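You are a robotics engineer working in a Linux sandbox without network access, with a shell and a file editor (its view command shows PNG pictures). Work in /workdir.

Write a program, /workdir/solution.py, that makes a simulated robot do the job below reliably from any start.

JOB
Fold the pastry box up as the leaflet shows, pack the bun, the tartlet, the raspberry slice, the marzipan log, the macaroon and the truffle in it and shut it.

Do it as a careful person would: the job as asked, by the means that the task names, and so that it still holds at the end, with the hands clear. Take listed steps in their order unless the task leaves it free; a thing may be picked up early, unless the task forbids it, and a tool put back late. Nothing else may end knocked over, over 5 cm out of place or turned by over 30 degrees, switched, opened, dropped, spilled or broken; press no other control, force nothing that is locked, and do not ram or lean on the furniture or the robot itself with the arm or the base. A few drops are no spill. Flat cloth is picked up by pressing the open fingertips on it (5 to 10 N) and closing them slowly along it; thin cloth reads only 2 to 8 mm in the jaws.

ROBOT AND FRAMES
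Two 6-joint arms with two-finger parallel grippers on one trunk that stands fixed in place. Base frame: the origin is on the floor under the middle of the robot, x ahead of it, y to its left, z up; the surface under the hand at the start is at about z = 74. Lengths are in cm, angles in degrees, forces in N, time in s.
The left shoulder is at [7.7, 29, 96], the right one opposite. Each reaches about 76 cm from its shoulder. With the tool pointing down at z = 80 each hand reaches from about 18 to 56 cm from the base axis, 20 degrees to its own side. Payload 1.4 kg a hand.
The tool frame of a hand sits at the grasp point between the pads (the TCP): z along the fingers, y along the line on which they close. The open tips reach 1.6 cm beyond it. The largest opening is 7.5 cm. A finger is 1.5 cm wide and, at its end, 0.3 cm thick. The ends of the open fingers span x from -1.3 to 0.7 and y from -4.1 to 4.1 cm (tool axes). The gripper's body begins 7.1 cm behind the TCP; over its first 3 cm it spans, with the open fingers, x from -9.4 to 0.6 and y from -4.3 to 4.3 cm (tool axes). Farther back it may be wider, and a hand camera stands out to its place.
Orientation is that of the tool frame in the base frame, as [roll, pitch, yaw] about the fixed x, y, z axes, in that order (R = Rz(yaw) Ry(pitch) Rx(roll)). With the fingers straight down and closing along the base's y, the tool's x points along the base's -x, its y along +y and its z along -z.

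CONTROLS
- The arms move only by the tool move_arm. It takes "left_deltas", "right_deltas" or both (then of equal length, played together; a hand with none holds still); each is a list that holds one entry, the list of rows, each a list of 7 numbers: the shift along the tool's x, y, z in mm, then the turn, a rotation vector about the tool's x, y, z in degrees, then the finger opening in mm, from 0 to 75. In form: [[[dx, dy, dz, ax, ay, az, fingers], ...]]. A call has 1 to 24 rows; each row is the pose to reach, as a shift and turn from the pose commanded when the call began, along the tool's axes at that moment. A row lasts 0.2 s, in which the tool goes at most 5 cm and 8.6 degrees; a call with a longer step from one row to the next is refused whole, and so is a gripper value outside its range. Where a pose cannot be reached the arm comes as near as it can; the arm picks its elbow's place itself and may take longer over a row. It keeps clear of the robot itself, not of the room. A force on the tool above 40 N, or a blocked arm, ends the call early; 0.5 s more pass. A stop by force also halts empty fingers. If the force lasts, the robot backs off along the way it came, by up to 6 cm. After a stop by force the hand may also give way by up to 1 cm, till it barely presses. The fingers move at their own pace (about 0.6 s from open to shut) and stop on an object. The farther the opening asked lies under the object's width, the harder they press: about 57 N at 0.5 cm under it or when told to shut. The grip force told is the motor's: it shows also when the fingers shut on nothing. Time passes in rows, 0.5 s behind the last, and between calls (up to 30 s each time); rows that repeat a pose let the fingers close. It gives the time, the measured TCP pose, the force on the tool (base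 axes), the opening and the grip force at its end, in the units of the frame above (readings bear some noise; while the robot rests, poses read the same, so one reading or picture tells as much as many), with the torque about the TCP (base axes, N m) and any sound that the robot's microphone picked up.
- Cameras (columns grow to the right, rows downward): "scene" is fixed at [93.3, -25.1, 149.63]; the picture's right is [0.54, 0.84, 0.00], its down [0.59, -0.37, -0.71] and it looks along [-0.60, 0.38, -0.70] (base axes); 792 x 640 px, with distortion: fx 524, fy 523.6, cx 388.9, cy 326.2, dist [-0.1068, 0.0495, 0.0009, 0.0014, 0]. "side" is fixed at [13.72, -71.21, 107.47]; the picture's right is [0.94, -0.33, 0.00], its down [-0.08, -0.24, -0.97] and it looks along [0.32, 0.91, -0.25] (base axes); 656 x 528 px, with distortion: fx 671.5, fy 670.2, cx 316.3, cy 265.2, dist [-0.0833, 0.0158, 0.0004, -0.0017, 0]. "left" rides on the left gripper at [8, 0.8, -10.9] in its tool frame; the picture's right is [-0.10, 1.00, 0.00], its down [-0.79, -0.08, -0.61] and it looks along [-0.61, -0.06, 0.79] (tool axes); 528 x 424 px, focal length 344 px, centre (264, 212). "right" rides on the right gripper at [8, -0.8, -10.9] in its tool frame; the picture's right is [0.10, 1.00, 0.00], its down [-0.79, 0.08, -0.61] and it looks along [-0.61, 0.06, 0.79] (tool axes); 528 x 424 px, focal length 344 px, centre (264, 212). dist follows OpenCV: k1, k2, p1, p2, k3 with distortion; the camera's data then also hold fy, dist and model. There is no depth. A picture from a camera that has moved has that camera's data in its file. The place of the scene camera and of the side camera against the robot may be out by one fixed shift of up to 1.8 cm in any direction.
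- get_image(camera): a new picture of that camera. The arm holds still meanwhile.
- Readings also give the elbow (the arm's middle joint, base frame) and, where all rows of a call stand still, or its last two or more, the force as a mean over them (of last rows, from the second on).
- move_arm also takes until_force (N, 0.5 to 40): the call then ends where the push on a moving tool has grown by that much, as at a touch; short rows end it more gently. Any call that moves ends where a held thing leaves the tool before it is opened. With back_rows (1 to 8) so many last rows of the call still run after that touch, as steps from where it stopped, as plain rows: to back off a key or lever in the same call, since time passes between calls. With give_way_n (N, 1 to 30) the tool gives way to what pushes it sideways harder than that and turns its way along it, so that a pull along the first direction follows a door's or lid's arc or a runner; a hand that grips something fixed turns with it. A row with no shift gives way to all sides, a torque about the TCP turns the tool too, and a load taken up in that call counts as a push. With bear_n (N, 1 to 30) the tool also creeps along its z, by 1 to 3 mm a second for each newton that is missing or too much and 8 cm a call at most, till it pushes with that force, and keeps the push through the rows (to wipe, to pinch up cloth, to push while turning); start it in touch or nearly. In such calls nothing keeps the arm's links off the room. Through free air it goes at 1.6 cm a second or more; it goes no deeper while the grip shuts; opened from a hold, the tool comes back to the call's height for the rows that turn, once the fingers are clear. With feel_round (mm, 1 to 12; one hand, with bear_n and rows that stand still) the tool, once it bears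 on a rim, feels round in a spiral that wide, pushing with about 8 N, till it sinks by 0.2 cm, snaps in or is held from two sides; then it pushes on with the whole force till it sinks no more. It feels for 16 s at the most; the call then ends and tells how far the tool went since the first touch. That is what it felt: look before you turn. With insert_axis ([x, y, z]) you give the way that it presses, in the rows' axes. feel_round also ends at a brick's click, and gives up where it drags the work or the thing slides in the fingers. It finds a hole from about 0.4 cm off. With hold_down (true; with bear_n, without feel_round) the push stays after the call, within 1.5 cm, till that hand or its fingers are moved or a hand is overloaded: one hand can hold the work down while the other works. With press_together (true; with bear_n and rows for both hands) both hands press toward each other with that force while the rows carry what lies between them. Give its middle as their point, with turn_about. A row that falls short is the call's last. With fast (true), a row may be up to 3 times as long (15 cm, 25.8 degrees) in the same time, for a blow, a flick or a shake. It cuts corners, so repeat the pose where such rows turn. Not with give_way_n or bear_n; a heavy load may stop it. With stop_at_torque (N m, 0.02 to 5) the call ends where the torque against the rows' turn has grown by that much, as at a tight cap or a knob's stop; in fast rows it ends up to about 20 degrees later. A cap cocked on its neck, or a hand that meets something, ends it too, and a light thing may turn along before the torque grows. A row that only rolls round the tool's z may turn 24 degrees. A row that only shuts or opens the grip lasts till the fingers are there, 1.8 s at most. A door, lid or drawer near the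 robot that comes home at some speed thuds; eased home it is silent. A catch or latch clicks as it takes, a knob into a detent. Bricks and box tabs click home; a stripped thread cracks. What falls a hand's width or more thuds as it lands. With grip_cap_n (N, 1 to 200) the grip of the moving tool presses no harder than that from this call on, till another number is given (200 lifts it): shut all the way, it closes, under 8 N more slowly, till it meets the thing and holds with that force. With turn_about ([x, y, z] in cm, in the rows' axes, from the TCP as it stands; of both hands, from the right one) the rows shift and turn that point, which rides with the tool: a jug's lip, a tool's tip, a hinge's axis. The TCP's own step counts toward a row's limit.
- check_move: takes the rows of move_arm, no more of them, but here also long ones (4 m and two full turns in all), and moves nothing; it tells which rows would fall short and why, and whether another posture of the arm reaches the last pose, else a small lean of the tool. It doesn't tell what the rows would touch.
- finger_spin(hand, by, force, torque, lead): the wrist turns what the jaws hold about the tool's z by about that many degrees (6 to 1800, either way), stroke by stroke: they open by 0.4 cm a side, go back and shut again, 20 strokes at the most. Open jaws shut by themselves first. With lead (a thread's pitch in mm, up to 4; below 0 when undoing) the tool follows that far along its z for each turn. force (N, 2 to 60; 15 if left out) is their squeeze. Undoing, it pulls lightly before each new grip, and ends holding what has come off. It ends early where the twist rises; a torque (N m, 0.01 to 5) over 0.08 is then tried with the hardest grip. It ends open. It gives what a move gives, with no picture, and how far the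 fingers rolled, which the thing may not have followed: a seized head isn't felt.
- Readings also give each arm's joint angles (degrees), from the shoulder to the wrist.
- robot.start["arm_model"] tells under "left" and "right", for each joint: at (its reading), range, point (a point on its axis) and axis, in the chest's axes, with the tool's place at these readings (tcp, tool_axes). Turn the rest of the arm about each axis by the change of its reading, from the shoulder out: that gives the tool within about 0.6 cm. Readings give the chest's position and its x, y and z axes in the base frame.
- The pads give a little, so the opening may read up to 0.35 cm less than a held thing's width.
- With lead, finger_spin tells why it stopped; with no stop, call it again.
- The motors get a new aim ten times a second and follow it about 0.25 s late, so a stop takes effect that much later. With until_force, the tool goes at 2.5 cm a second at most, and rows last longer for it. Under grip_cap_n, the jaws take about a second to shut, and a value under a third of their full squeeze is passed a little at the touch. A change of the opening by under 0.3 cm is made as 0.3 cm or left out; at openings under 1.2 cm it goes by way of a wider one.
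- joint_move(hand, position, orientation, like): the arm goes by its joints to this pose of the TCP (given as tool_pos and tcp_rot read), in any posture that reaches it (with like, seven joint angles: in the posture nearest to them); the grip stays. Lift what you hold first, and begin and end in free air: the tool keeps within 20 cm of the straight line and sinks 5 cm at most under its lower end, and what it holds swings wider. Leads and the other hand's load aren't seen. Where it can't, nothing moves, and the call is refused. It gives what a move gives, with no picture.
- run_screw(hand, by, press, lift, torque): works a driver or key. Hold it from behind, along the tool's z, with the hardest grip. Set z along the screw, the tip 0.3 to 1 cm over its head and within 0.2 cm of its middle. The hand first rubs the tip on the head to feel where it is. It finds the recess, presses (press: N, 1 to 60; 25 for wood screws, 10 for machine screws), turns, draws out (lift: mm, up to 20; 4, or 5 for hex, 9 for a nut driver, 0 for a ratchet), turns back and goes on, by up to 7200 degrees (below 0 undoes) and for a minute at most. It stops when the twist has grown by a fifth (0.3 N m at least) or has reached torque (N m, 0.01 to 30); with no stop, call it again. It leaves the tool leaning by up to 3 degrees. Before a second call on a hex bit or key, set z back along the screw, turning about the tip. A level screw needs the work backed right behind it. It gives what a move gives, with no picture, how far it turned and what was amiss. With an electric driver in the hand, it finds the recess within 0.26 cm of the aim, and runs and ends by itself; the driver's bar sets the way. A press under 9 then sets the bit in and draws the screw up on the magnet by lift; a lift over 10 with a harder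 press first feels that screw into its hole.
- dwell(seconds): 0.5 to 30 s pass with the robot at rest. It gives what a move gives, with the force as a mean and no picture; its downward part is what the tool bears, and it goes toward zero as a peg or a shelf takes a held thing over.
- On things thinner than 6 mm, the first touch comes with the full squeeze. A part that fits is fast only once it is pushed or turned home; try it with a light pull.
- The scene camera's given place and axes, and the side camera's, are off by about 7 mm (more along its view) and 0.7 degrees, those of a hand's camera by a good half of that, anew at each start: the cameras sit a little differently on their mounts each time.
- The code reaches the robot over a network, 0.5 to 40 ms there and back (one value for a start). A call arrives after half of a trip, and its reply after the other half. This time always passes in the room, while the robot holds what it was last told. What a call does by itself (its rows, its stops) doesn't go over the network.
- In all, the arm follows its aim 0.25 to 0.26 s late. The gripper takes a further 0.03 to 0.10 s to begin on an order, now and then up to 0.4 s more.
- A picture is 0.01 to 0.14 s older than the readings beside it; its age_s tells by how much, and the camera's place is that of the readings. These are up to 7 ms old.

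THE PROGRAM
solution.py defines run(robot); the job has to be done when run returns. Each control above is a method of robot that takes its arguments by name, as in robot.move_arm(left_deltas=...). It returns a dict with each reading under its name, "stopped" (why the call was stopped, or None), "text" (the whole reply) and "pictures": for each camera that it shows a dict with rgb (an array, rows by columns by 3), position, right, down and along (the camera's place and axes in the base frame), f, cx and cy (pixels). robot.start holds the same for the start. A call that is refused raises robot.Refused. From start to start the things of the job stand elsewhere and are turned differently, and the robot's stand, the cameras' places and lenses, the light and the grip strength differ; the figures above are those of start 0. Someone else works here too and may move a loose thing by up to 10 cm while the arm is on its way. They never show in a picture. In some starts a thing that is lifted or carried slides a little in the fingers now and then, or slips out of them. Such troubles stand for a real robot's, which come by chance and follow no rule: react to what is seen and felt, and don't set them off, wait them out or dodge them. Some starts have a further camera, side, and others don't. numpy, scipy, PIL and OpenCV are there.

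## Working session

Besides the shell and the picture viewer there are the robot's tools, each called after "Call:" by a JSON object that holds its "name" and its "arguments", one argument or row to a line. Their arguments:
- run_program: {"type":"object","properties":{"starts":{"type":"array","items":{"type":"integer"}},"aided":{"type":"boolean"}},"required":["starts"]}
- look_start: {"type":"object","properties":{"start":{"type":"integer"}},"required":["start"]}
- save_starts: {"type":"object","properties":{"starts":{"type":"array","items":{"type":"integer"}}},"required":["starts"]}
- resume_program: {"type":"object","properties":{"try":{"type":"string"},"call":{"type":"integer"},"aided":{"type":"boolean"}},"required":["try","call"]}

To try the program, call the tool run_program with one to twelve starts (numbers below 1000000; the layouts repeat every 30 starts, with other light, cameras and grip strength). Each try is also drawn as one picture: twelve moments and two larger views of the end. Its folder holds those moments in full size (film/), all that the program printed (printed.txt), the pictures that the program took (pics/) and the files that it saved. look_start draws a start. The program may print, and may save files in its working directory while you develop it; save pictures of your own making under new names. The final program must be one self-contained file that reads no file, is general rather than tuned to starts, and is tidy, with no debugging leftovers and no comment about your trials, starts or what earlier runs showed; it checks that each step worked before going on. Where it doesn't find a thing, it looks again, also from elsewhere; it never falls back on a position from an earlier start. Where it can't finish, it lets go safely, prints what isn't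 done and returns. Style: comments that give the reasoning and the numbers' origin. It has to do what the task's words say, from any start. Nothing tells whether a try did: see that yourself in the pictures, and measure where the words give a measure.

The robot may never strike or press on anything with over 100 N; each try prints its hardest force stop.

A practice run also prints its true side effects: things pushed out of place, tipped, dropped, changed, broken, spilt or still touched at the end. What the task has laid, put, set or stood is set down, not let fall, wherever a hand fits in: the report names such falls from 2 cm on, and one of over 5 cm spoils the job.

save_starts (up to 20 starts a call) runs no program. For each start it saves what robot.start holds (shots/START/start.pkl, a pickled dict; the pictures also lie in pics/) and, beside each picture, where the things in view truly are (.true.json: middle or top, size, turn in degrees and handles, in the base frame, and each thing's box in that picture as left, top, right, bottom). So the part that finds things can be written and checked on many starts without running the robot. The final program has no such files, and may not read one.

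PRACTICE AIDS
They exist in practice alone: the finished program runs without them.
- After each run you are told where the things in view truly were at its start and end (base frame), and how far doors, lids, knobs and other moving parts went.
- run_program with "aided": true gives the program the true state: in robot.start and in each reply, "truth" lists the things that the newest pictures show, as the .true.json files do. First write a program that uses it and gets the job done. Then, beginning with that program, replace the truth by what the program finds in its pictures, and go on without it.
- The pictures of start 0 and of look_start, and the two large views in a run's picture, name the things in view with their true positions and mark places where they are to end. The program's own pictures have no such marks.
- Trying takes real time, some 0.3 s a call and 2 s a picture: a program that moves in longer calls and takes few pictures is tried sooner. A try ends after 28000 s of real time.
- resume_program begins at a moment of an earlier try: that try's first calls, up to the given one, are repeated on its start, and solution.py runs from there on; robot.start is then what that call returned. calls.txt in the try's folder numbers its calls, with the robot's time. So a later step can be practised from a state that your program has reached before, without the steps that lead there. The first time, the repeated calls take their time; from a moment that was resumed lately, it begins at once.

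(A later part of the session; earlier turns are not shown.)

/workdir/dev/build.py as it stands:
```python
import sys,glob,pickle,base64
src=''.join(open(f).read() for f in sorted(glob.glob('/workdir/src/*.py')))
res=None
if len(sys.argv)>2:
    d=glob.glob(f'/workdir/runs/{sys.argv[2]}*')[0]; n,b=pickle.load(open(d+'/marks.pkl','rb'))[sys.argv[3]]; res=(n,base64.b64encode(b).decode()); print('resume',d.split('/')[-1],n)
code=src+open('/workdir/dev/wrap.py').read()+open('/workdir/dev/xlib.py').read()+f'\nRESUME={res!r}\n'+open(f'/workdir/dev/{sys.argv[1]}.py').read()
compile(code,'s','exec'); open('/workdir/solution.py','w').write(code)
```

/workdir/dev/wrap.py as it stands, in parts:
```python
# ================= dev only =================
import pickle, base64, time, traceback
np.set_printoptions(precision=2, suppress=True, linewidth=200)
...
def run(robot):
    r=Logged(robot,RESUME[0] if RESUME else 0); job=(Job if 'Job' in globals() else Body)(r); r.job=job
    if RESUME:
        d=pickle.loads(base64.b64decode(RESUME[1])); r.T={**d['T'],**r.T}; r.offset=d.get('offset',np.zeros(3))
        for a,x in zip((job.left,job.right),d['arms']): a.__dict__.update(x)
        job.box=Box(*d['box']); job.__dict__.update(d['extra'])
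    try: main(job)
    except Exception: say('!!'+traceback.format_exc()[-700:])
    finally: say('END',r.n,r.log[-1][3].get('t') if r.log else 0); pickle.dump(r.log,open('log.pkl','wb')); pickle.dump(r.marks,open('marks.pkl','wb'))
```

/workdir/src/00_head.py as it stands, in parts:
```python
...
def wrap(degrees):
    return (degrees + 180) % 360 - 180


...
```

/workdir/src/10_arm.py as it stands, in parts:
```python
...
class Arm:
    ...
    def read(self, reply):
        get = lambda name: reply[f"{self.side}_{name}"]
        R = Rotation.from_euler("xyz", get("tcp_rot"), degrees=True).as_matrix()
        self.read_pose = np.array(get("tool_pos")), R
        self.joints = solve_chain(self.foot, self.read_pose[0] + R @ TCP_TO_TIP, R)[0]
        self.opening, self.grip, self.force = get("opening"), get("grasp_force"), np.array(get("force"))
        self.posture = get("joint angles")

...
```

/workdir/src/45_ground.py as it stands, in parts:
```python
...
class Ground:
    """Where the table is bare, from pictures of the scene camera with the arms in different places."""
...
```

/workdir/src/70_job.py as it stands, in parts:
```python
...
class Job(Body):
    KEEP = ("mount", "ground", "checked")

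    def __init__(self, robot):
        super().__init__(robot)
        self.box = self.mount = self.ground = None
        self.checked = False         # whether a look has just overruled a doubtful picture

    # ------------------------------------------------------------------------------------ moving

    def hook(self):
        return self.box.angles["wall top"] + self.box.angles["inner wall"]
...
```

Call:
{"name": "run_program", "arguments": {
  "starts": [14,26,7,22],
  "aided": true
}}

```text
start 14: the program ran to its end; ended at 48 s after 24 calls; force stops 0; side effects: none; picture: runs/061_start14/film.png
truly, at the start (base frame, cm): pastry box middle [41.2, 24.9, 74.1], turned -86.0 degrees; bun middle [27.3, 1.1, 75.8], turned 9.0 degrees; pastry box inside top [41.3, 24.9, 74.3], turned -86.0 degrees; tartlet middle [36.8, 2.6, 75.6], turned 9.0 degrees; raspberry slice middle [28.6, -7.3, 75.7], turned 9.0 degrees; marzipan log middle [38.1, -5.8, 75.9], turned 9.0 degrees; macaroon middle [29.8, -15.7, 75.9], turned 9.0 degrees; truffle middle [39.3, -14.3, 75.9], turned 9.0 degrees; pastry board middle [33.3, -6.6, 74.4], turned 9.0 degrees; pastry box front wall middle [30.6, 24.1, 74.1], turned to -0.0 degrees (shut 90.0, open 0.0); pastry box wall top middle [27.9, 23.9, 74.1], turned to -0.0 degrees (shut 90.0, open 0.0); pastry box right front ear middle [31.3, 12.5, 74.1], turned to -0.0 degrees (shut 90.0, open 0.0); pastry box right side middle [42.0, 13.3, 74.1], turned to 0.0 degrees (shut 90.0, open 0.0); pastry box inner wall middle [25.2, 23.7, 74.1], turned to 0.0 degrees (shut 90.0, open 0.0); pastry box left front ear middle [29.6, 35.6, 74.1], turned to -0.0 degrees (shut 90.0, open 0.0); pastry box left side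 middle [40.3, 36.4, 74.1], turned to 0.0 degrees (shut 90.0, open 0.0)
truly, at the end (base frame, cm): pastry box middle [41.2, 24.9, 74.1], turned -86.0 degrees; bun middle [27.3, 1.1, 75.8], turned 9.0 degrees; pastry box inside top [41.3, 24.9, 74.3], turned -86.0 degrees; tartlet middle [36.8, 2.6, 75.6], turned 9.0 degrees; raspberry slice middle [28.6, -7.3, 75.7], turned 9.0 degrees; marzipan log middle [38.1, -5.8, 75.9], turned 9.0 degrees; macaroon middle [29.8, -15.7, 75.9], turned 9.0 degrees; truffle middle [39.3, -14.3, 75.9], turned 9.0 degrees; pastry box left front ear middle [29.6, 35.6, 74.1], turned to -0.0 degrees (shut 90.0, open 0.0); pastry box left side middle [40.3, 36.4, 74.1], turned to 0.0 degrees (shut 90.0, open 0.0); pastry box inner wall middle [25.2, 23.7, 74.1], turned to 0.0 degrees (shut 90.0, open 0.0); pastry box wall top middle [27.9, 23.9, 74.1], turned to -0.0 degrees (shut 90.0, open 0.0); pastry box front wall middle [30.6, 24.1, 74.1], turned to -0.0 degrees (shut 90.0, open 0.0); pastry box left back ear middle [50.8, 37.2, 74.1], turned to 0.0 degrees (shut 90.0, open 0.0); pastry box right front ear middle [31.3, 12.5, 74.1], turned to -0.0 degrees (shut 90.0, open 0.0); pastry box back wall middle [51.7, 25.6, 74.1], turned to -0.0 degrees (shut 90.0, open 0.0)
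truly, parts that move: pastry box front wall turns from 90 (shut) to 0 (open) degrees: -0 at the start, -0 to -0 on the way, -0 at the end; pastry box wall top turns from 90 (shut) to 0 (open) degrees: -0 at the start, -0 to -0 on the way, -0 at the end; pastry box right front ear turns from 90 (shut) to 0 (open) degrees: -0 at the start, -0 to -0 on the way, -0 at the end; pastry box right side turns from 90 (shut) to 0 (open) degrees: 0 at the start, 0 to 0 on the way, 0 at the end; pastry box inner wall turns from 90 (shut) to 0 (open) degrees: 0 at the start, 0 to 0 on the way, 0 at the end; pastry box left front ear turns from 90 (shut) to 0 (open) degrees: -0 at the start, -0 to -0 on the way, -0 at the end; pastry box left side turns from 90 (shut) to 0 (open) degrees: 0 at the start, 0 to 0 on the way, 0 at the end; pastry box back wall turns from 90 (shut) to 0 (open) degrees: -0 at the start, -0 to -0 on the way, -0 at the end

start 26: the program ran to its end; ended at 46 s after 24 calls; force stops 0; side effects: none; picture: runs/061_start26/film.png
truly, at the start (base frame, cm): pastry box middle [46.3, 25.8, 74.1], turned 11.0 degrees; bun middle [34.9, -7.4, 75.8], turned 61.0 degrees; pastry box inside top [46.3, 25.9, 74.3], turned 11.0 degrees; tartlet middle [39.6, 1.0, 75.6], turned 61.0 degrees; raspberry slice middle [42.4, -11.5, 75.7], turned 61.0 degrees; marzipan log middle [47.0, -3.1, 75.9], turned 61.0 degrees; macaroon middle [49.8, -15.6, 75.9], turned 61.0 degrees; truffle middle [54.5, -7.2, 75.9], turned 61.0 degrees; pastry box left front ear middle [37.0, 13.0, 74.1], turned to -0.0 degrees (shut 90.0, open 0.0); pastry box left side middle [34.9, 23.6, 74.1], turned to 0.0 degrees (shut 90.0, open 0.0); pastry box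 front wall middle [48.3, 15.4, 74.1], turned to -0.0 degrees (shut 90.0, open 0.0); pastry box wall top middle [48.9, 12.7, 74.1], turned to -0.0 degrees (shut 90.0, open 0.0); pastry box left back ear middle [32.9, 33.9, 74.1], turned to 0.0 degrees (shut 90.0, open 0.0); pastry box inner wall middle [49.4, 10.1, 74.1], turned to -0.0 degrees (shut 90.0, open 0.0); pastry box back wall middle [44.3, 36.2, 74.1], turned to -0.0 degrees (shut 90.0, open 0.0); pastry board middle [44.7, -7.3, 74.4], turned 61.0 degrees
truly, at the end (base frame, cm): pastry box middle [46.3, 25.8, 74.1], turned 11.0 degrees; bun middle [34.9, -7.4, 75.8], turned 61.0 degrees; pastry box inside top [46.3, 25.9, 74.3], turned 11.0 degrees; tartlet middle [39.6, 1.0, 75.6], turned 61.0 degrees; raspberry slice middle [42.4, -11.5, 75.7], turned 61.0 degrees; marzipan log middle [47.0, -3.1, 75.9], turned 61.0 degrees; macaroon middle [49.8, -15.6, 75.9], turned 61.0 degrees; truffle middle [54.5, -7.2, 75.9], turned 61.0 degrees; pastry box left lid wing middle [31.9, 44.3, 74.1], turned to 0.0 degrees (shut 90.0, open 0.0); pastry box left back ear middle [32.9, 33.9, 74.1], turned to 0.0 degrees (shut 90.0, open 0.0); pastry box lid middle [42.3, 46.0, 74.1], turned to 0.0 degrees (shut 90.0, open 0.0); pastry box lid flap middle [40.5, 55.4, 74.1], turned to 0.0 degrees (shut 90.0, open 0.0); pastry box back wall middle [44.3, 36.2, 74.1], turned to -0.0 degrees (shut 90.0, open 0.0); pastry box left side middle [34.9, 23.6, 74.1], turned to 0.0 degrees (shut 90.0, open 0.0); pastry box right lid wing middle [52.6, 48.4, 74.1], turned to 0.0 degrees (shut 90.0, open 0.0); pastry box right back ear middle [55.6, 38.3, 74.1], turned to 0.0 degrees (shut 90.0, open 0.0)
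truly, parts that move: pastry box left front ear turns from 90 (shut) to 0 (open) degrees: -0 at the start, -0 to -0 on the way, -0 at the end; pastry box left side turns from 90 (shut) to 0 (open) degrees: 0 at the start, 0 to 0 on the way, 0 at the end; pastry box front wall turns from 90 (shut) to 0 (open) degrees: -0 at the start, -0 to -0 on the way, -0 at the end; pastry box wall top turns from 90 (shut) to 0 (open) degrees: -0 at the start, -0 to -0 on the way, -0 at the end; pastry box left back ear turns from 90 (shut) to 0 (open) degrees: 0 at the start, 0 to 0 on the way, 0 at the end; pastry box inner wall turns from 90 (shut) to 0 (open) degrees: -0 at the start, -0 to -0 on the way, -0 at the end; pastry box back wall turns from 90 (shut) to 0 (open) degrees: -0 at the start, -0 to -0 on the way, -0 at the end; pastry box right side turns from 90 (shut) to 0 (open) degrees: 0 at the start, 0 to 0 on the way, 0 at the end

start 7: the program ran to its end; ended at 48 s after 24 calls; force stops 0; side effects: none; picture: runs/061_start7/film.png
truly, at the start (base frame, cm): pastry box middle [34.0, 19.3, 74.1], turned 24.0 degrees; bun middle [58.5, -15.4, 75.8], turned -63.0 degrees; pastry box inside top [33.9, 19.5, 74.3], turned 24.0 degrees; tartlet middle [62.8, -23.9, 75.6], turned -63.0 degrees; raspberry slice middle [50.9, -19.2, 75.7], turned -63.0 degrees; marzipan log middle [55.3, -27.8, 75.9], turned -63.0 degrees; macaroon middle [43.3, -23.1, 75.9], turned -63.0 degrees; truffle middle [47.7, -31.7, 75.9], turned -63.0 degrees; pastry box left front ear middle [27.8, 4.8, 74.1], turned to -0.0 degrees (shut 90.0, open 0.0); pastry box left side middle [23.4, 14.6, 74.1], turned to 0.0 degrees (shut 90.0, open 0.0); pastry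 box front wall middle [38.3, 9.7, 74.1], turned to -0.0 degrees (shut 90.0, open 0.0); pastry box wall top middle [39.4, 7.2, 74.1], turned to -0.0 degrees (shut 90.0, open 0.0); pastry box inner wall middle [40.5, 4.7, 74.1], turned to -0.0 degrees (shut 90.0, open 0.0); pastry box left back ear middle [19.2, 24.3, 74.1], turned to 0.0 degrees (shut 90.0, open 0.0); pastry box right front ear middle [48.9, 14.2, 74.1], turned to -0.0 degrees (shut 90.0, open 0.0); pastry box back wall middle [29.7, 29.0, 74.1], turned to -0.0 degrees (shut 90.0, open 0.0)
truly, at the end (base frame, cm): pastry box middle [34.0, 19.3, 74.1], turned 24.0 degrees; bun middle [58.5, -15.4, 75.8], turned -63.0 degrees; pastry box inside top [33.9, 19.5, 74.3], turned 24.0 degrees; tartlet middle [62.8, -23.9, 75.6], turned -63.0 degrees; raspberry slice middle [50.9, -19.2, 75.7], turned -63.0 degrees; marzipan log middle [55.3, -27.8, 75.9], turned -63.0 degrees; macaroon middle [43.3, -23.1, 75.9], turned -63.0 degrees; truffle middle [47.7, -31.7, 75.9], turned -63.0 degrees; pastry box lid flap middle [21.7, 47.0, 74.1], turned to 0.0 degrees (shut 90.0, open 0.0); pastry box lid middle [25.6, 38.2, 74.1], turned to -0.0 degrees (shut 90.0, open 0.0); pastry box right lid wing middle [35.1, 42.8, 74.1], turned to 0.0 degrees (shut 90.0, open 0.0); pastry box left lid wing middle [15.9, 34.2, 74.1], turned to 0.0 degrees (shut 90.0, open 0.0); pastry box back wall middle [29.7, 29.0, 74.1], turned to -0.0 degrees (shut 90.0, open 0.0); pastry box right back ear middle [40.3, 33.6, 74.1], turned to 0.0 degrees (shut 90.0, open 0.0); pastry box left back ear middle [19.2, 24.3, 74.1], turned to 0.0 degrees (shut 90.0, open 0.0); pastry box right side middle [44.6, 24.0, 74.1], turned to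 0.0 degrees (shut 90.0, open 0.0)
truly, parts that move: pastry box left front ear turns from 90 (shut) to 0 (open) degrees: -0 at the start, -0 to -0 on the way, -0 at the end; pastry box left side turns from 90 (shut) to 0 (open) degrees: 0 at the start, 0 to 0 on the way, 0 at the end; pastry box front wall turns from 90 (shut) to 0 (open) degrees: -0 at the start, -0 to -0 on the way, -0 at the end; pastry box wall top turns from 90 (shut) to 0 (open) degrees: -0 at the start, -0 to -0 on the way, -0 at the end; pastry box inner wall turns from 90 (shut) to 0 (open) degrees: -0 at the start, -0 to -0 on the way, -0 at the end; pastry box left back ear turns from 90 (shut) to 0 (open) degrees: 0 at the start, 0 to 0 on the way, 0 at the end; pastry box right front ear turns from 90 (shut) to 0 (open) degrees: -0 at the start, -0 to -0 on the way, -0 at the end; pastry box back wall turns from 90 (shut) to 0 (open) degrees: -0 at the start, -0 to -0 on the way, -0 at the end

start 22: the program ran to its end; ended at 49 s after 24 calls; force stops 0; side effects: none; picture: runs/061_start22/film.png
truly, at the start (base frame, cm): pastry box middle [40.8, 15.5, 74.1], turned -17.0 degrees; bun middle [51.7, -13.5, 75.8], turned -70.0 degrees; pastry box inside top [40.9, 15.7, 74.3], turned -17.0 degrees; tartlet middle [54.9, -22.6, 75.6], turned -70.0 degrees; raspberry slice middle [43.7, -16.4, 75.7], turned -70.0 degrees; marzipan log middle [46.9, -25.4, 75.9], turned -70.0 degrees; macaroon middle [35.7, -19.3, 75.9], turned -70.0 degrees; truffle middle [38.9, -28.3, 75.9], turned -70.0 degrees; pastry board middle [45.3, -20.9, 74.4], turned -70.0 degrees; pastry box left front ear middle [26.7, 8.5, 74.1], turned to -0.0 degrees (shut 90.0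, open 0.0); pastry box wall top middle [37.0, 2.8, 74.1], turned to -0.0 degrees (shut 90.0, open 0.0); pastry box front wall middle [37.8, 5.4, 74.1], turned to -0.0 degrees (shut 90.0, open 0.0); pastry box inner wall middle [36.3, 0.2, 74.1], turned to -0.0 degrees (shut 90.0, open 0.0); pastry box left side middle [29.8, 18.8, 74.1], turned to 0.0 degrees (shut 90.0, open 0.0); pastry box right front ear middle [48.8, 1.9, 74.1], turned to -0.0 degrees (shut 90.0, open 0.0); pastry box left back ear middle [32.8, 28.9, 74.1], turned to 0.0 degrees (shut 90.0, open 0.0)
truly, at the end (base frame, cm): pastry box middle [40.8, 15.5, 74.1], turned -17.0 degrees; bun middle [51.7, -13.5, 75.8], turned -70.0 degrees; pastry box inside top [40.9, 15.7, 74.3], turned -17.0 degrees; tartlet middle [54.9, -22.6, 75.6], turned -70.0 degrees; raspberry slice middle [43.7, -16.4, 75.7], turned -70.0 degrees; marzipan log middle [46.9, -25.4, 75.9], turned -70.0 degrees; macaroon middle [35.7, -19.3, 75.9], turned -70.0 degrees; truffle middle [38.9, -28.3, 75.9], turned -70.0 degrees; pastry box left lid wing middle [36.7, 38.6, 74.1], turned to 0.0 degrees (shut 90.0, open 0.0); pastry box left back ear middle [32.8, 28.9, 74.1], turned to 0.0 degrees (shut 90.0, open 0.0); pastry box lid middle [46.7, 35.3, 74.1], turned to 0.0 degrees (shut 90.0, open 0.0); pastry box lid flap middle [49.5, 44.5, 74.1], turned to 0.0 degrees (shut 90.0, open 0.0); pastry box back wall middle [43.9, 25.7, 74.1], turned to -0.0 degrees (shut 90.0, open 0.0); pastry box left side middle [29.8, 18.8, 74.1], turned to 0.0 degrees (shut 90.0, open 0.0); pastry board middle [45.3, -20.9, 74.4], turned -70.0 degrees; pastry box right lid wing middle [56.9, 32.6, 74.1], turned to 0.0 degrees (shut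 90.0, open 0.0)
truly, parts that move: pastry box left front ear turns from 90 (shut) to 0 (open) degrees: -0 at the start, -0 to -0 on the way, -0 at the end; pastry box wall top turns from 90 (shut) to 0 (open) degrees: -0 at the start, -0 to -0 on the way, -0 at the end; pastry box front wall turns from 90 (shut) to 0 (open) degrees: -0 at the start, -0 to -0 on the way, -0 at the end; pastry box inner wall turns from 90 (shut) to 0 (open) degrees: -0 at the start, -0 to -0 on the way, -0 at the end; pastry box left side turns from 90 (shut) to 0 (open) degrees: 0 at the start, 0 to 0 on the way, 0 at the end; pastry box right front ear turns from 90 (shut) to 0 (open) degrees: -0 at the start, -0 to -0 on the way, -0 at the end; pastry box left back ear turns from 90 (shut) to 0 (open) degrees: 0 at the start, 0 to 0 on the way, 0 at the end; pastry box back wall turns from 90 (shut) to 0 (open) degrees: -0 at the start, -0 to -0 on the way, -0 at the end
```

```bash
cd /workdir && tail -n 12 runs/061_start14/out.txt
```

```text
21 l -21.7,-15.2,21.80 z-0,0 o0.00 g45 f0,2,0
22 r 48.0,-15.3,21.82 z-0,0 o0.00 g46 f1,1,1
24 r 69.0,-21.6,21.77 z0,0 o0.00 g46 f0,0,2
>> bearings [ 41.68  24.94 -86.28] [ 0.48  0.04 -0.28] edge 19.0
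== MARK bearings 24
!!    ~~~~~~~~~~~~~~^^^
  File "solution.py", line 1687, in mark
    s.marks[name]=(s.n,pickle.dumps(dict(T=s.T,offset=s.offset,arms=[{k:getattr(a,k) for k in('calibration','aim','aim_opening','sure')} for a in(j.left,j.right)],box=(j.box.place,j.box.angles),extra={k:v for k,v in j.__dict__.items() if k in getattr(j,'KEEP',())})))
                       ~~~~~~~~~~~~^^^^^^^^^^^^^^^^^^^^^^^^^^^^^^^^^^^^^^^^^^^^^^^^^^^^^^^^^^^^^^^^^^^^^^^^^^^^^^^^^^^^^^^^^^^^^^^^^^^^^^^^^^^^^^^^^^^^^^^^^^^^^^^^^^^^^^^^^^^^^^^^^^^^^^^^^^^^^^^^^^^^^^^^^^^^^^^^^^^^^^^^^^^^^^^^^^^^^^^^^^^^^^^^^^^^^^^^^^^^^^^^^^^^^^^
_pickle.PicklingError: Can't pickle <class '<run_path>.Ground'>: import of module '<run_path>' failed

END 24 47.5
```

```bash
cd /workdir && python - <<'EOF'
p='dev/wrap.py'; s=open(p).read()
s=s.replace("extra={k:v for k,v in j.__dict__.items() if k in getattr(j,'KEEP',())}","extra=dict(mount=j.mount,ground=zlib.compress(pickle.dumps(j.ground.__dict__)),pastries=getattr(j,'pastries',None) and {k:tuple(v) for k,v in j.pastries.items()})")
s=s.replace("import pickle, base64,","import zlib, pickle, base64,")
s=s.replace("job.__dict__.update(d['extra'])","job.mount=d['extra']['mount']; job.ground=Ground.__new__(Ground); job.ground.__dict__.update(pickle.loads(zlib.decompress(d['extra']['ground'])))")
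open(p,'w').write(s)
p='src/70_job.py'; s=open(p).read()
s=s.replace('''    KEEP = ("mount", "ground", "checked")

''','')
open(p,'w').write(s)
EOF
python dev/build.py x3
```

```text
(no output)
```

Call:
{"name": "run_program", "arguments": {
  "starts": [14,26,7,22],
  "aided": true
}}

```text
start 14: the program ran to its end; ended at 1264 s after 556 calls; force stops 2, the hardest at 40 N; side effects: none; picture: runs/062_start14/film.png
truly, at the start (base frame, cm): pastry box middle [41.2, 24.9, 74.1], turned -86.0 degrees; bun middle [27.3, 1.1, 75.8], turned 9.0 degrees; pastry box inside top [41.3, 24.9, 74.3], turned -86.0 degrees; tartlet middle [36.8, 2.6, 75.6], turned 9.0 degrees; raspberry slice middle [28.6, -7.3, 75.7], turned 9.0 degrees; marzipan log middle [38.1, -5.8, 75.9], turned 9.0 degrees; macaroon middle [29.8, -15.7, 75.9], turned 9.0 degrees; truffle middle [39.3, -14.3, 75.9], turned 9.0 degrees; pastry board middle [33.3, -6.6, 74.4], turned 9.0 degrees; pastry box front wall middle [30.6, 24.1, 74.1], turned to -0.0 degrees (shut 90.0, open 0.0); pastry box wall top middle [27.9, 23.9, 74.1], turned to -0.0 degrees (shut 90.0, open 0.0); pastry box right front ear middle [31.3, 12.5, 74.1], turned to -0.0 degrees (shut 90.0, open 0.0); pastry box right side middle [42.0, 13.3, 74.1], turned to 0.0 degrees (shut 90.0, open 0.0); pastry box inner wall middle [25.2, 23.7, 74.1], turned to 0.0 degrees (shut 90.0, open 0.0); pastry box left front ear middle [29.6, 35.6, 74.1], turned to -0.0 degrees (shut 90.0, open 0.0); pastry box left side middle [40.3, 36.4, 74.1], turned to 0.0 degrees (shut 90.0, open 0.0)
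truly, at the end (base frame, cm): pastry box middle [39.6, 35.2, 74.2], turned 20.0 degrees; bun middle [29.5, -2.7, 75.8], turned 7.0 degrees; pastry box inside top [39.6, 35.4, 74.3], turned 20.0 degrees; tartlet middle [38.9, -1.6, 75.6], turned 7.0 degrees; raspberry slice middle [30.5, -11.0, 75.7], turned 6.0 degrees; marzipan log middle [39.9, -9.9, 75.9], turned 7.0 degrees; macaroon middle [31.4, -19.5, 75.9], turned 6.0 degrees; truffle middle [40.9, -18.4, 75.9], turned 7.0 degrees; pastry box right back ear middle [44.0, 45.2, 77.4], turned to 88.2 degrees (shut 90.0, open 0.0); pastry box right side middle [49.1, 38.7, 76.4], turned to 68.6 degrees (shut 90.0, open 0.0); pastry box left back ear middle [30.5, 40.3, 76.9], turned to 89.0 degrees (shut 90.0, open 0.0); pastry box right front ear middle [49.2, 30.5, 77.5], turned to 91.2 degrees (shut 90.0, open 0.0); pastry box left side middle [30.7, 32.0, 76.5], turned to 81.8 degrees (shut 90.0, open 0.0); pastry box back wall middle [36.0, 45.2, 74.1], turned to 0.0 degrees (shut 90.0, open 0.0); pastry box left front ear middle [36.3, 24.9, 76.9], turned to 74.4 degrees (shut 90.0, open 0.0); pastry box front wall middle [43.3, 25.3, 74.2], turned to -0.1 degrees (shut 90.0, open 0.0)
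truly, parts that move: pastry box front wall turns from 90 (shut) to 0 (open) degrees: -0 at the start, -4.4 to 1 on the way, -0.1 at the end; pastry box wall top turns from 90 (shut) to 0 (open) degrees: -0 at the start, -0.2 to 36.3 on the way, 18.7 at the end; pastry box right front ear turns from 90 (shut) to 0 (open) degrees: -0 at the start, -6.3 to 156.5 on the way, 91.2 at the end; pastry box right side turns from 90 (shut) to 0 (open) degrees: 0 at the start, 0 to 138.8 on the way, 68.6 at the end; pastry box inner wall turns from 90 (shut) to 0 (open) degrees: 0 at the start, -1.2 to 14.2 on the way, 4.1 at the end; pastry box left front ear turns from 90 (shut) to 0 (open) degrees: -0 at the start, -6.5 to 129 on the way, 74.4 at the end; pastry box left side turns from 90 (shut) to 0 (open) degrees: 0 at the start, 0 to 139 on the way, 81.8 at the end; pastry box back wall turns from 90 (shut) to 0 (open) degrees: -0 at the start, -0.2 to 1.6 on the way, 0 at the end

start 26: the program ran to its end; ended at 555 s after 240 calls; force stops 1, the hardest at 40 N; side effects: none; picture: runs/062_start26/film.png
truly, at the start (base frame, cm): pastry box middle [46.3, 25.8, 74.1], turned 11.0 degrees; bun middle [34.9, -7.4, 75.8], turned 61.0 degrees; pastry box inside top [46.3, 25.9, 74.3], turned 11.0 degrees; tartlet middle [39.6, 1.0, 75.6], turned 61.0 degrees; raspberry slice middle [42.4, -11.5, 75.7], turned 61.0 degrees; marzipan log middle [47.0, -3.1, 75.9], turned 61.0 degrees; macaroon middle [49.8, -15.6, 75.9], turned 61.0 degrees; truffle middle [54.5, -7.2, 75.9], turned 61.0 degrees; pastry box left front ear middle [37.0, 13.0, 74.1], turned to -0.0 degrees (shut 90.0, open 0.0); pastry box left side middle [34.9, 23.6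, 74.1], turned to 0.0 degrees (shut 90.0, open 0.0); pastry box front wall middle [48.3, 15.4, 74.1], turned to -0.0 degrees (shut 90.0, open 0.0); pastry box wall top middle [48.9, 12.7, 74.1], turned to -0.0 degrees (shut 90.0, open 0.0); pastry box left back ear middle [32.9, 33.9, 74.1], turned to 0.0 degrees (shut 90.0, open 0.0); pastry box inner wall middle [49.4, 10.1, 74.1], turned to -0.0 degrees (shut 90.0, open 0.0); pastry box back wall middle [44.3, 36.2, 74.1], turned to -0.0 degrees (shut 90.0, open 0.0); pastry board middle [44.7, -7.3, 74.4], turned 61.0 degrees
truly, at the end (base frame, cm): pastry box middle [40.0, 28.1, 74.2], turned -19.0 degrees; bun middle [34.9, -7.4, 75.8], turned 61.0 degrees; pastry box inside top [40.1, 28.3, 74.3], turned -19.0 degrees; tartlet middle [39.6, 1.0, 75.6], turned 61.0 degrees; raspberry slice middle [42.4, -11.5, 75.7], turned 61.0 degrees; marzipan log middle [47.0, -3.1, 75.9], turned 61.0 degrees; macaroon middle [49.8, -15.6, 75.9], turned 61.0 degrees; truffle middle [54.5, -7.2, 75.9], turned 61.0 degrees; pastry box right front ear middle [45.6, 14.9, 76.5], turned to -0.9 degrees (shut 90.0, open 0.0); pastry box front wall middle [36.7, 18.1, 74.2], turned to 0.2 degrees (shut 90.0, open 0.0); pastry box wall top middle [35.8, 15.5, 74.2], turned to -0.0 degrees (shut 90.0, open 0.0); pastry box right side middle [49.0, 25.1, 76.6], turned to 82.5 degrees (shut 90.0, open 0.0); pastry box inner wall middle [34.9, 12.9, 74.2], turned to -0.0 degrees (shut 90.0, open 0.0); pastry box left front ear middle [27.5, 21.0, 76.5], turned to -0.8 degrees (shut 90.0, open 0.0); pastry box left side middle [31.0, 31.2, 76.5], turned to 80.0 degrees (shut 90.0, open 0.0); pastry box right back ear middle [52.4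, 35.1, 76.5], turned to -1.0 degrees (shut 90.0, open 0.0)
truly, parts that move: pastry box left front ear turns from 90 (shut) to 0 (open) degrees: -0 at the start, -0.8 to 0.2 on the way, -0.8 at the end; pastry box left side turns from 90 (shut) to 0 (open) degrees: 0 at the start, 0 to 134.9 on the way, 80 at the end; pastry box front wall turns from 90 (shut) to 0 (open) degrees: -0 at the start, -0 to 1 on the way, 0.2 at the end; pastry box wall top turns from 90 (shut) to 0 (open) degrees: -0 at the start, -0 to 0.1 on the way, -0 at the end; pastry box left back ear turns from 90 (shut) to 0 (open) degrees: 0 at the start, -0.8 to 0.2 on the way, -0.8 at the end; pastry box inner wall turns from 90 (shut) to 0 (open) degrees: -0 at the start, -0.1 to -0 on the way, -0 at the end; pastry box back wall turns from 90 (shut) to 0 (open) degrees: -0 at the start, -1 to 0.2 on the way, -0.2 at the end; pastry box right side turns from 90 (shut) to 0 (open) degrees: 0 at the start, 0 to 140.2 on the way, 82.5 at the end

start 7: the program ran to its end; ended at 582 s after 248 calls; force stops 1, the hardest at 40 N; side effects: none; picture: runs/062_start7/film.png
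truly, at the start (base frame, cm): pastry box middle [34.0, 19.3, 74.1], turned 24.0 degrees; bun middle [58.5, -15.4, 75.8], turned -63.0 degrees; pastry box inside top [33.9, 19.5, 74.3], turned 24.0 degrees; tartlet middle [62.8, -23.9, 75.6], turned -63.0 degrees; raspberry slice middle [50.9, -19.2, 75.7], turned -63.0 degrees; marzipan log middle [55.3, -27.8, 75.9], turned -63.0 degrees; macaroon middle [43.3, -23.1, 75.9], turned -63.0 degrees; truffle middle [47.7, -31.7, 75.9], turned -63.0 degrees; pastry box left front ear middle [27.8, 4.8, 74.1], turned to -0.0 degrees (shut 90.0, open 0.0); pastry box left side middle [23.4, 14.6, 74.1], turned to 0.0 degrees (shut 90.0, open 0.0); pastry box front wall middle [38.3, 9.7, 74.1], turned to -0.0 degrees (shut 90.0, open 0.0); pastry box wall top middle [39.4, 7.2, 74.1], turned to -0.0 degrees (shut 90.0, open 0.0); pastry box inner wall middle [40.5, 4.7, 74.1], turned to -0.0 degrees (shut 90.0, open 0.0); pastry box left back ear middle [19.2, 24.3, 74.1], turned to 0.0 degrees (shut 90.0, open 0.0); pastry box right front ear middle [48.9, 14.2, 74.1], turned to -0.0 degrees (shut 90.0, open 0.0); pastry box back wall middle [29.7, 29.0, 74.1], turned to -0.0 degrees (shut 90.0, open 0.0)
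truly, at the end (base frame, cm): pastry box middle [36.8, 21.9, 74.2], turned -2.0 degrees; bun middle [58.5, -15.4, 75.8], turned -63.0 degrees; pastry box inside top [36.8, 22.1, 74.3], turned -2.0 degrees; tartlet middle [62.8, -23.9, 75.6], turned -63.0 degrees; raspberry slice middle [50.9, -19.2, 75.7], turned -63.0 degrees; marzipan log middle [55.3, -27.8, 75.9], turned -63.0 degrees; macaroon middle [43.3, -23.1, 75.9], turned -63.0 degrees; truffle middle [47.7, -31.7, 75.9], turned -63.0 degrees; pastry box right back ear middle [46.8, 32.1, 76.5], turned to -0.9 degrees (shut 90.0, open 0.0); pastry box back wall middle [37.2, 32.5, 74.2], turned to -0.0 degrees (shut 90.0, open 0.0); pastry box left back ear middle [27.6, 32.8, 76.5], turned to -1.1 degrees (shut 90.0, open 0.0); pastry box right side middle [46.4, 21.6, 76.5], turned to 79.3 degrees (shut 90.0, open 0.0); pastry box lid middle [37.6, 42.5, 74.1], turned to 0.0 degrees (shut 90.0, open 0.0); pastry box left side middle [27.3, 22.3, 76.5], turned to 80.8 degrees (shut 90.0, open 0.0); pastry box right lid wing middle [48.1, 42.5, 74.2], turned to 0.3 degrees (shut 90.0, open 0.0); pastry box left lid wing middle [27.0, 43.2, 74.2], turned to 0.1 degrees (shut 90.0, open 0.0)
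truly, parts that move: pastry box left front ear turns from 90 (shut) to 0 (open) degrees: -0 at the start, -4 to 0.3 on the way, -1.1 at the end; pastry box left side turns from 90 (shut) to 0 (open) degrees: 0 at the start, 0 to 137.4 on the way, 80.8 at the end; pastry box front wall turns from 90 (shut) to 0 (open) degrees: -0 at the start, -0 to 1.1 on the way, 0.1 at the end; pastry box wall top turns from 90 (shut) to 0 (open) degrees: -0 at the start, -0 to -0 on the way, -0 at the end; pastry box inner wall turns from 90 (shut) to 0 (open) degrees: -0 at the start, -0.1 to -0 on the way, -0.1 at the end; pastry box left back ear turns from 90 (shut) to 0 (open) degrees: 0 at the start, -4.2 to 0.4 on the way, -1.1 at the end; pastry box right front ear turns from 90 (shut) to 0 (open) degrees: -0 at the start, -6.9 to 0.5 on the way, -0.8 at the end; pastry box back wall turns from 90 (shut) to 0 (open) degrees: -0 at the start, -0 to 0.4 on the way, -0 at the end

start 22: the program ran to its end; ended at 727 s after 313 calls; force stops 0; side effects: none; picture: runs/062_start22/film.png
truly, at the start (base frame, cm): pastry box middle [40.8, 15.5, 74.1], turned -17.0 degrees; bun middle [51.7, -13.5, 75.8], turned -70.0 degrees; pastry box inside top [40.9, 15.7, 74.3], turned -17.0 degrees; tartlet middle [54.9, -22.6, 75.6], turned -70.0 degrees; raspberry slice middle [43.7, -16.4, 75.7], turned -70.0 degrees; marzipan log middle [46.9, -25.4, 75.9], turned -70.0 degrees; macaroon middle [35.7, -19.3, 75.9], turned -70.0 degrees; truffle middle [38.9, -28.3, 75.9], turned -70.0 degrees; pastry board middle [45.3, -20.9, 74.4], turned -70.0 degrees; pastry box left front ear middle [26.7, 8.5, 74.1], turned to -0.0 degrees (shut 90.0, open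 0.0); pastry box wall top middle [37.0, 2.8, 74.1], turned to -0.0 degrees (shut 90.0, open 0.0); pastry box front wall middle [37.8, 5.4, 74.1], turned to -0.0 degrees (shut 90.0, open 0.0); pastry box inner wall middle [36.3, 0.2, 74.1], turned to -0.0 degrees (shut 90.0, open 0.0); pastry box left side middle [29.8, 18.8, 74.1], turned to 0.0 degrees (shut 90.0, open 0.0); pastry box right front ear middle [48.8, 1.9, 74.1], turned to -0.0 degrees (shut 90.0, open 0.0); pastry box left back ear middle [32.8, 28.9, 74.1], turned to 0.0 degrees (shut 90.0, open 0.0)
truly, at the end (base frame, cm): pastry box middle [38.9, 22.0, 74.2], turned 0.0 degrees; bun middle [51.7, -13.5, 75.8], turned -70.0 degrees; pastry box inside top [38.9, 22.2, 74.3], turned 0.0 degrees; tartlet middle [54.9, -22.6, 75.6], turned -70.0 degrees; raspberry slice middle [43.7, -16.4, 75.7], turned -70.0 degrees; marzipan log middle [46.9, -25.4, 75.9], turned -70.0 degrees; macaroon middle [35.7, -19.3, 75.9], turned -70.0 degrees; truffle middle [38.9, -28.3, 75.9], turned -70.0 degrees; pastry box right back ear middle [48.4, 32.5, 76.5], turned to -0.9 degrees (shut 90.0, open 0.0); pastry box back wall middle [38.9, 32.6, 74.2], turned to -0.1 degrees (shut 90.0, open 0.0); pastry box left back ear middle [29.3, 32.6, 76.5], turned to -1.2 degrees (shut 90.0, open 0.0); pastry box right side middle [48.3, 22.0, 76.5], turned to 82.0 degrees (shut 90.0, open 0.0); pastry box lid middle [38.9, 42.7, 74.1], turned to 0.1 degrees (shut 90.0, open 0.0); pastry box left side middle [29.3, 22.1, 76.5], turned to 80.7 degrees (shut 90.0, open 0.0); pastry box right lid wing middle [49.5, 43.0, 74.2], turned to 0.4 degrees (shut 90.0, open 0.0); pastry box left lid wing middle [28.4, 43.0, 74.2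], turned to 0.5 degrees (shut 90.0, open 0.0)
truly, parts that move: pastry box left front ear turns from 90 (shut) to 0 (open) degrees: -0 at the start, -2.4 to -0 on the way, -1.2 at the end; pastry box wall top turns from 90 (shut) to 0 (open) degrees: -0 at the start, -0 to -0 on the way, 0 at the end; pastry box front wall turns from 90 (shut) to 0 (open) degrees: -0 at the start, -0 to 1.1 on the way, 0.1 at the end; pastry box inner wall turns from 90 (shut) to 0 (open) degrees: -0 at the start, -0.1 to -0 on the way, -0 at the end; pastry box left side turns from 90 (shut) to 0 (open) degrees: 0 at the start, 0 to 136.2 on the way, 80.7 at the end; pastry box right front ear turns from 90 (shut) to 0 (open) degrees: -0 at the start, -6.4 to 0.4 on the way, -1 at the end; pastry box left back ear turns from 90 (shut) to 0 (open) degrees: 0 at the start, -2.5 to 0.1 on the way, -1.2 at the end; pastry box back wall turns from 90 (shut) to 0 (open) degrees: -0 at the start, -0.3 to 1.3 on the way, -0.1 at the end
```

```bash
cd /workdir; cat > dev/s.sh <<'EOF'
#!/bin/bash
# summary of runs: s.sh 062 [start]
for d in /workdir/runs/$1_start${2:-*}; do echo "#### $(basename $d)"; grep -a '^>>\|^==\|^!!\|^END\|GiveUp\|Error' $d/out.txt | sed 's/^>> //; s/== MARK/==/' | cut -c1-${W:-130}; done
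EOF
chmod +x dev/s.sh; dev/s.sh 062 7; dev/s.sh 062 22
```

```text
#### 062_start7
20 cal left True [-0.2 -0.2  0.  -1.1  2.1  1.  -0.7 -1.3 -0.4]
bearings [33.77 18.44 24.22] [-0.23 -0.86  0.22] edge 13.5
== bearings 24
comfort -2.03
24 pinch_up H9,0f1 5 0
Trouble in pinch_up stopped in row 2 (left hand): the force on the tool passed its limit at 40 N (the readings are from after the 
38 look @33.6,18.5,24 err 0.1,0.0,-0.3 rS=-0/1 s0.92
38 pinch_up H9,0f1 5 1
59 look @33.1,18.3,23 err 0.0,0.0,-0.1 rS=14/16 s0.92
59 pinch_up H9,0f1 5 16
80 look @32.7,18.1,22 err -0.1,0.0,0.1 rS=25/27 s0.91
80 overfold H9,0f1 5 27 141
95 look @33.7,18.3,21 err 0.0,-0.0,0.0 rS=83/82 s0.92
comfort -2.27
plan 1.25
95 slide H9,0f1 [39. 20. 24.] 11
109 look @38.6,20.0,24 err 0.0,-0.1,0.4 s0.91
109 pinch_up H-9,0f-1 5 0
130 look @38.7,20.1,24 err -0.1,0.1,-0.5 lS=6/12 s0.89
130 pinch_up H-9,0f-1 5 12
150 look @39.1,20.3,24 err -0.1,0.1,0.2 lS=11/21 s0.86
150 overfold H-9,0f-1 5 21 141
164 look @37.9,19.7,23 err -0.7,-0.4,-2.0 lS=61/56 s0.69
164 overfold H-9,0f-1 5 56 141
178 look @38.5,20.1,25 err -0.1,0.0,0.1 lS=81/81 s0.92
== sides 178
comfort -2.07
plan 0.94
178 slide H9,0f1 [36. 21. -2.] 15
192 look @36.6,21.2,-2 err 0.0,0.1,-0.1 s0.90
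206 cal right False [0. 0. 0. 0. 0. 0. 0. 0. 0.]
212 look @36.6,21.2,-2 err 0.0,0.2,0.0 s0.90
224 cal right False [0. 0. 0. 0. 0. 0. 0. 0. 0.]
230 look @36.6,21.2,-2 err 0.0,0.1,0.0 s0.90
242 cal right False [0. 0. 0. 0. 0. 0. 0. 0. 0.]
248 look @36.6,21.2,-2 err 0.0,0.1,-0.0 s0.91
!!e "solution.py", line 1733, in stages
    raise GiveUp("the right hand can't make out the box")
<run_path>.GiveUp: the right hand can't make out the box
END 248 None
#### 062_start22
20 cal left True [-0.1 -0.4  0.7  2.4  0.5 -0.6 -0.   0.1 -0.4]
bearings [ 39.52  15.86 -16.9 ] [-1.28  0.36  0.1 ] edge 17.0
== bearings 24
comfort -1.46
24 pinch_up H-9,0f1 5 0
44 look @40.2,15.7,-17 err -0.0,-0.0,-0.1 lS=13/15 s0.93
44 pinch_up H-9,0f1 5 15
65 look @40.8,15.6,-17 err -0.1,-0.0,-0.8 lS=23/25 s0.92
65 overfold H-9,0f1 5 25 141
80 look @39.9,15.5,-16 err -0.1,-0.0,-0.4 lS=75/75 s0.94
comfort -1.46
plan 1.40
80 slide H-9,0f1 [38. 21. -4.] 15
93 look @38.4,21.6,-4 err -0.1,0.0,-0.1 s0.93
93 pinch_up H9,0f-1 5 0
112 look @38.3,21.7,-4 err -0.1,-0.0,-1.0 rS=3/5 s0.93
112 pinch_up H9,0f-1 5 5
131 look @38.1,21.8,-4 err -0.1,-0.0,-0.1 rS=2/4 s0.92
131 pinch_up H9,0f-1 5 4
150 look @37.7,21.8,-4 err -0.1,0.0,-0.2 rS=2/5 s0.93
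150 pinch_up H9,0f-1 5 5
169 look @37.3,21.8,-4 err -0.1,-0.0,-1.0 rS=7/10 s0.94
169 pinch_up H9,0f1 5 10
189 look @36.9,21.9,-5 err -0.1,0.0,-0.8 rS=18/21 s0.91
189 overfold H9,0f1 5 21 141
204 look @37.7,21.5,-5 err -0.0,-0.0,-0.9 rS=57/57 s0.93
204 overfold H9,0f-1 5 57 141
218 look @36.5,21.5,-4 err -0.1,-0.0,-0.5 rS=82/82 s0.91
comfort -2.04
plan 1.07
218 slide H9,0f1 [40. 22. 17.] 13
231 look @39.4,21.3,16 err -0.2,-0.0,-1.0 s0.92
231 overfold H-9,0f-1 5 75 141
245 look @39.9,21.5,17 err -0.1,-0.1,-0.3 lS=81/81 s0.93
== sides 245
comfort -1.07
plan 1.13
245 slide H9,0f1 [37. 23. -1.] 13
259 look @37.4,22.4,-0 err -0.2,-0.0,-0.6 s0.91
271 cal right False [0. 0. 0. 0. 0. 0. 0. 0. 0.]
277 look @37.4,22.4,-0 err -0.2,0.0,-0.6 s0.93
289 cal right False [0. 0. 0. 0. 0. 0. 0. 0. 0.]
295 look @37.4,22.3,-1 err -0.2,-0.0,-0.6 s0.93
307 cal right False [0. 0. 0. 0. 0. 0. 0. 0. 0.]
313 look @37.4,22.3,-1 err -0.2,-0.0,-0.7 s0.92
!!e "solution.py", line 1733, in stages
    raise GiveUp("the right hand can't make out the box")
<run_path>.GiveUp: the right hand can't make out the box
END 313 None
```

```bash
cd /workdir && dev/s.sh 062 14; dev/s.sh 062 26 | grep -v look
```

```text
#### 062_start14
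20 cal left True [ 0.1 -0.6  0.6 -3.9 -1.2 -1.4 -0.9  0.2 -0.2]
bearings [ 41.64  24.95 -86.34] [ 0.44  0.05 -0.34] edge 19.0
== bearings 24
24 pinch_up H-9,0f1 5 0
44 look @41.7,24.6,-86 err -0.0,0.0,0.2 lS=15/15 s0.94
44 pinch_up H-9,0f1 5 15
63 look @41.9,24.1,-86 err 0.0,0.1,0.1 lS=24/24 s0.93
63 overfold H-9,0f1 5 24 141
77 look @41.8,25.5,-86 err 0.0,0.1,0.2 lS=83/82 s0.93
comfort 0.33
plan 1.33
77 slide H-9,0f1 [37. 28.  1.] 54
92 look @37.2,27.8,-0 err -0.2,0.1,-0.1 s0.92
92 pinch_up H9,0f-1 5 0
Trouble in pinch_up stopped in row 2 (left hand): the force on the tool passed its limit at 40 N (the readings are from after the 
107 look @37.2,27.8,-0 err -0.2,0.1,0.0 rS=-0/1 s0.93
107 pinch_up H9,0f-1 5 1
126 look @36.8,27.9,-1 err -0.2,0.2,-0.4 rS=2/4 s0.94
126 pinch_up H9,0f1 5 4
143 look @36.1,28.0,-2 err -0.1,0.1,-0.2 rS=6/8 s0.94
143 pinch_up H9,0f1 5 8
Trouble in pinch_up stopped in row 2 (left hand): the force on the tool passed its limit at 40 N (the readings are from after the 
158 look @35.8,28.1,-2 err -0.1,0.2,-0.6 rS=8/11 s0.89
158 pinch_up H9,0f1 5 11
179 look @35.5,28.2,-3 err -0.1,0.2,-0.4 rS=20/23 s0.89
179 overfold H9,0f1 5 23 141
Trouble in approach the left hand fell short of a pose
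Trouble in overfold the left hand fell short of a pose
190 look @35.5,28.2,-3 err -0.1,0.2,-0.4 rS=20/23 s0.89
190 overfold H9,0f1 5 23 141
205 look @36.5,28.2,-3 err 0.1,0.1,0.1 rS=57/57 s0.80
205 overfold H9,0f1 5 57 141
220 look @35.0,28.2,-4 err -0.1,0.2,-0.6 rS=81/82 s0.87
== sides 220
comfort -0.46
plan 1.20
220 slide H9,0f1 [37. 30. -4.] 7
234 look @36.3,29.7,-3 err -0.1,0.1,0.2 s0.87
comfort 0.54
plan 1.20
234 slide H9,0f1 [36. 31. -0.] 5
248 look @36.3,30.4,-1 err -0.1,0.1,-0.5 s0.89
262 cal right True [-0.1 -0.1  0.2 -1.8 -0.4 -0.5 -0.6  0.4 -0.4]
== rcal 262
262 hold_down right (-1, 30, 0, -16.5, -45)
267 fold_ear right back ear -1
276 fold_ear left back ear 1
285 fold_ear left front ear 1
294 fold_ear right front ear -1
310 look @36.4,30.4,-1 err 0.1,0.1,-0.6 rFE=75/76 rBE=91/90 lFE=75/76 lBE=94/91 s0.89
== ears 310
310 pinch_up H0,-13f-1 5 0
335 look @37.2,30.2,-1 err 0.1,-0.0,-0.2 T=-0/1 I=1/-0 s0.88
335 pinch_up H0,-13f-1 5 0
361 look @37.8,30.2,1 err 0.0,-0.0,-0.4 T=3/5 I=1/-1 s0.87
361 pinch_up H0,-13f-1 5 4
387 look @37.2,31.3,3 err -0.0,-0.0,-0.0 T=3/6 I=2/-1 rS=82/74 s0.85
387 pinch_up H0,-13f-1 5 5
410 look @37.1,31.8,4 err 0.1,-0.0,-0.1 T=6/9 I=1/-1 rS=82/73 rFE=76/89 s0.82
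410 pinch_up H0,-13f-1 5 8
436 look @36.8,32.7,5 err 0.0,0.0,-0.6 T=7/10 I=1/-0 rS=82/68 rFE=76/90 s0.81
436 pinch_up H0,-13f-1 5 10
459 look @37.6,33.5,9 err -0.0,-0.0,-0.2 T=11/16 I=2/-0 rS=82/66 rFE=76/91 s0.83
459 pinch_up H0,-13f-1 5 15
485 look @38.3,34.2,11 err 0.0,0.1,-0.7 T=11/16 I=2/-1 rS=82/69 rFE=76/91 s0.84
485 pinch_up H0,-13f-1 5 15
508 look @39.0,34.2,13 err 0.1,0.0,-0.4 T=14/18 I=2/0 rS=82/68 rFE=76/91 s0.83
508 pinch_up H0,-13f-1 5 18
534 look @39.4,35.0,16 err 0.0,0.0,-0.4 T=14/15 I=3/4 rS=82/70 rFE=76/91 s0.83
534 pinch_up H0,-13f-1 5 19
556 look @40.1,35.3,19 err 0.1,0.0,-0.2 T=17/19 I=4/4 rS=82/69 rFE=76/91 s0.83
!!bda j:j.get_bearings(),sides=lambda j:j.fold_sides(),rcal=lambda j:j.calibrate_right(),ears=lambda j:j.fold_ears(),hook=lambda j
    raise GiveUp(what)
<run_path>.GiveUp: the inner wall isn't creased
END 556 None
#### 062_start26
20 cal left True [-0.  -0.4  0.6 -0.4  0.9 -2.4  0.8  0.2 -0.2]
bearings [47.   26.34 11.29] [0.7  0.54 0.29] edge 29.0
== bearings 24
comfort -3.00
24 pinch_up H-9,0f1 5 0
47 pinch_up H-9,0f1 5 16
67 overfold H-9,0f1 5 27 141
comfort -3.30
plan 1.29
82 slide H-9,0f-1 [39. 28.  0.] 18
95 pinch_up H9,0f1 5 0
114 pinch_up H9,0f1 5 5
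138 pinch_up H9,0f1 5 16
Trouble in pinch_up stopped in row 2 (left hand): the force on the tool passed its limit at 40 N (the readings are from after the 
153 overfold H9,0f1 5 18 141
168 overfold H9,0f1 5 57 141
comfort -1.38
plan 1.10
183 slide H9,0f1 [ 40.  29. -19.] 12
197 overfold H-9,0f1 5 73 141
== sides 211
216 cal right False [0. 0. 0. 0. 0. 0. 0. 0. 0.]
225 cal right False [0. 0. 0. 0. 0. 0. 0. 0. 0.]
234 cal right False [0. 0. 0. 0. 0. 0. 0. 0. 0.]
!!e "solution.py", line 1733, in stages
    raise GiveUp("the right hand can't make out the box")
<run_path>.GiveUp: the right hand can't make out the box
END 240 None
```

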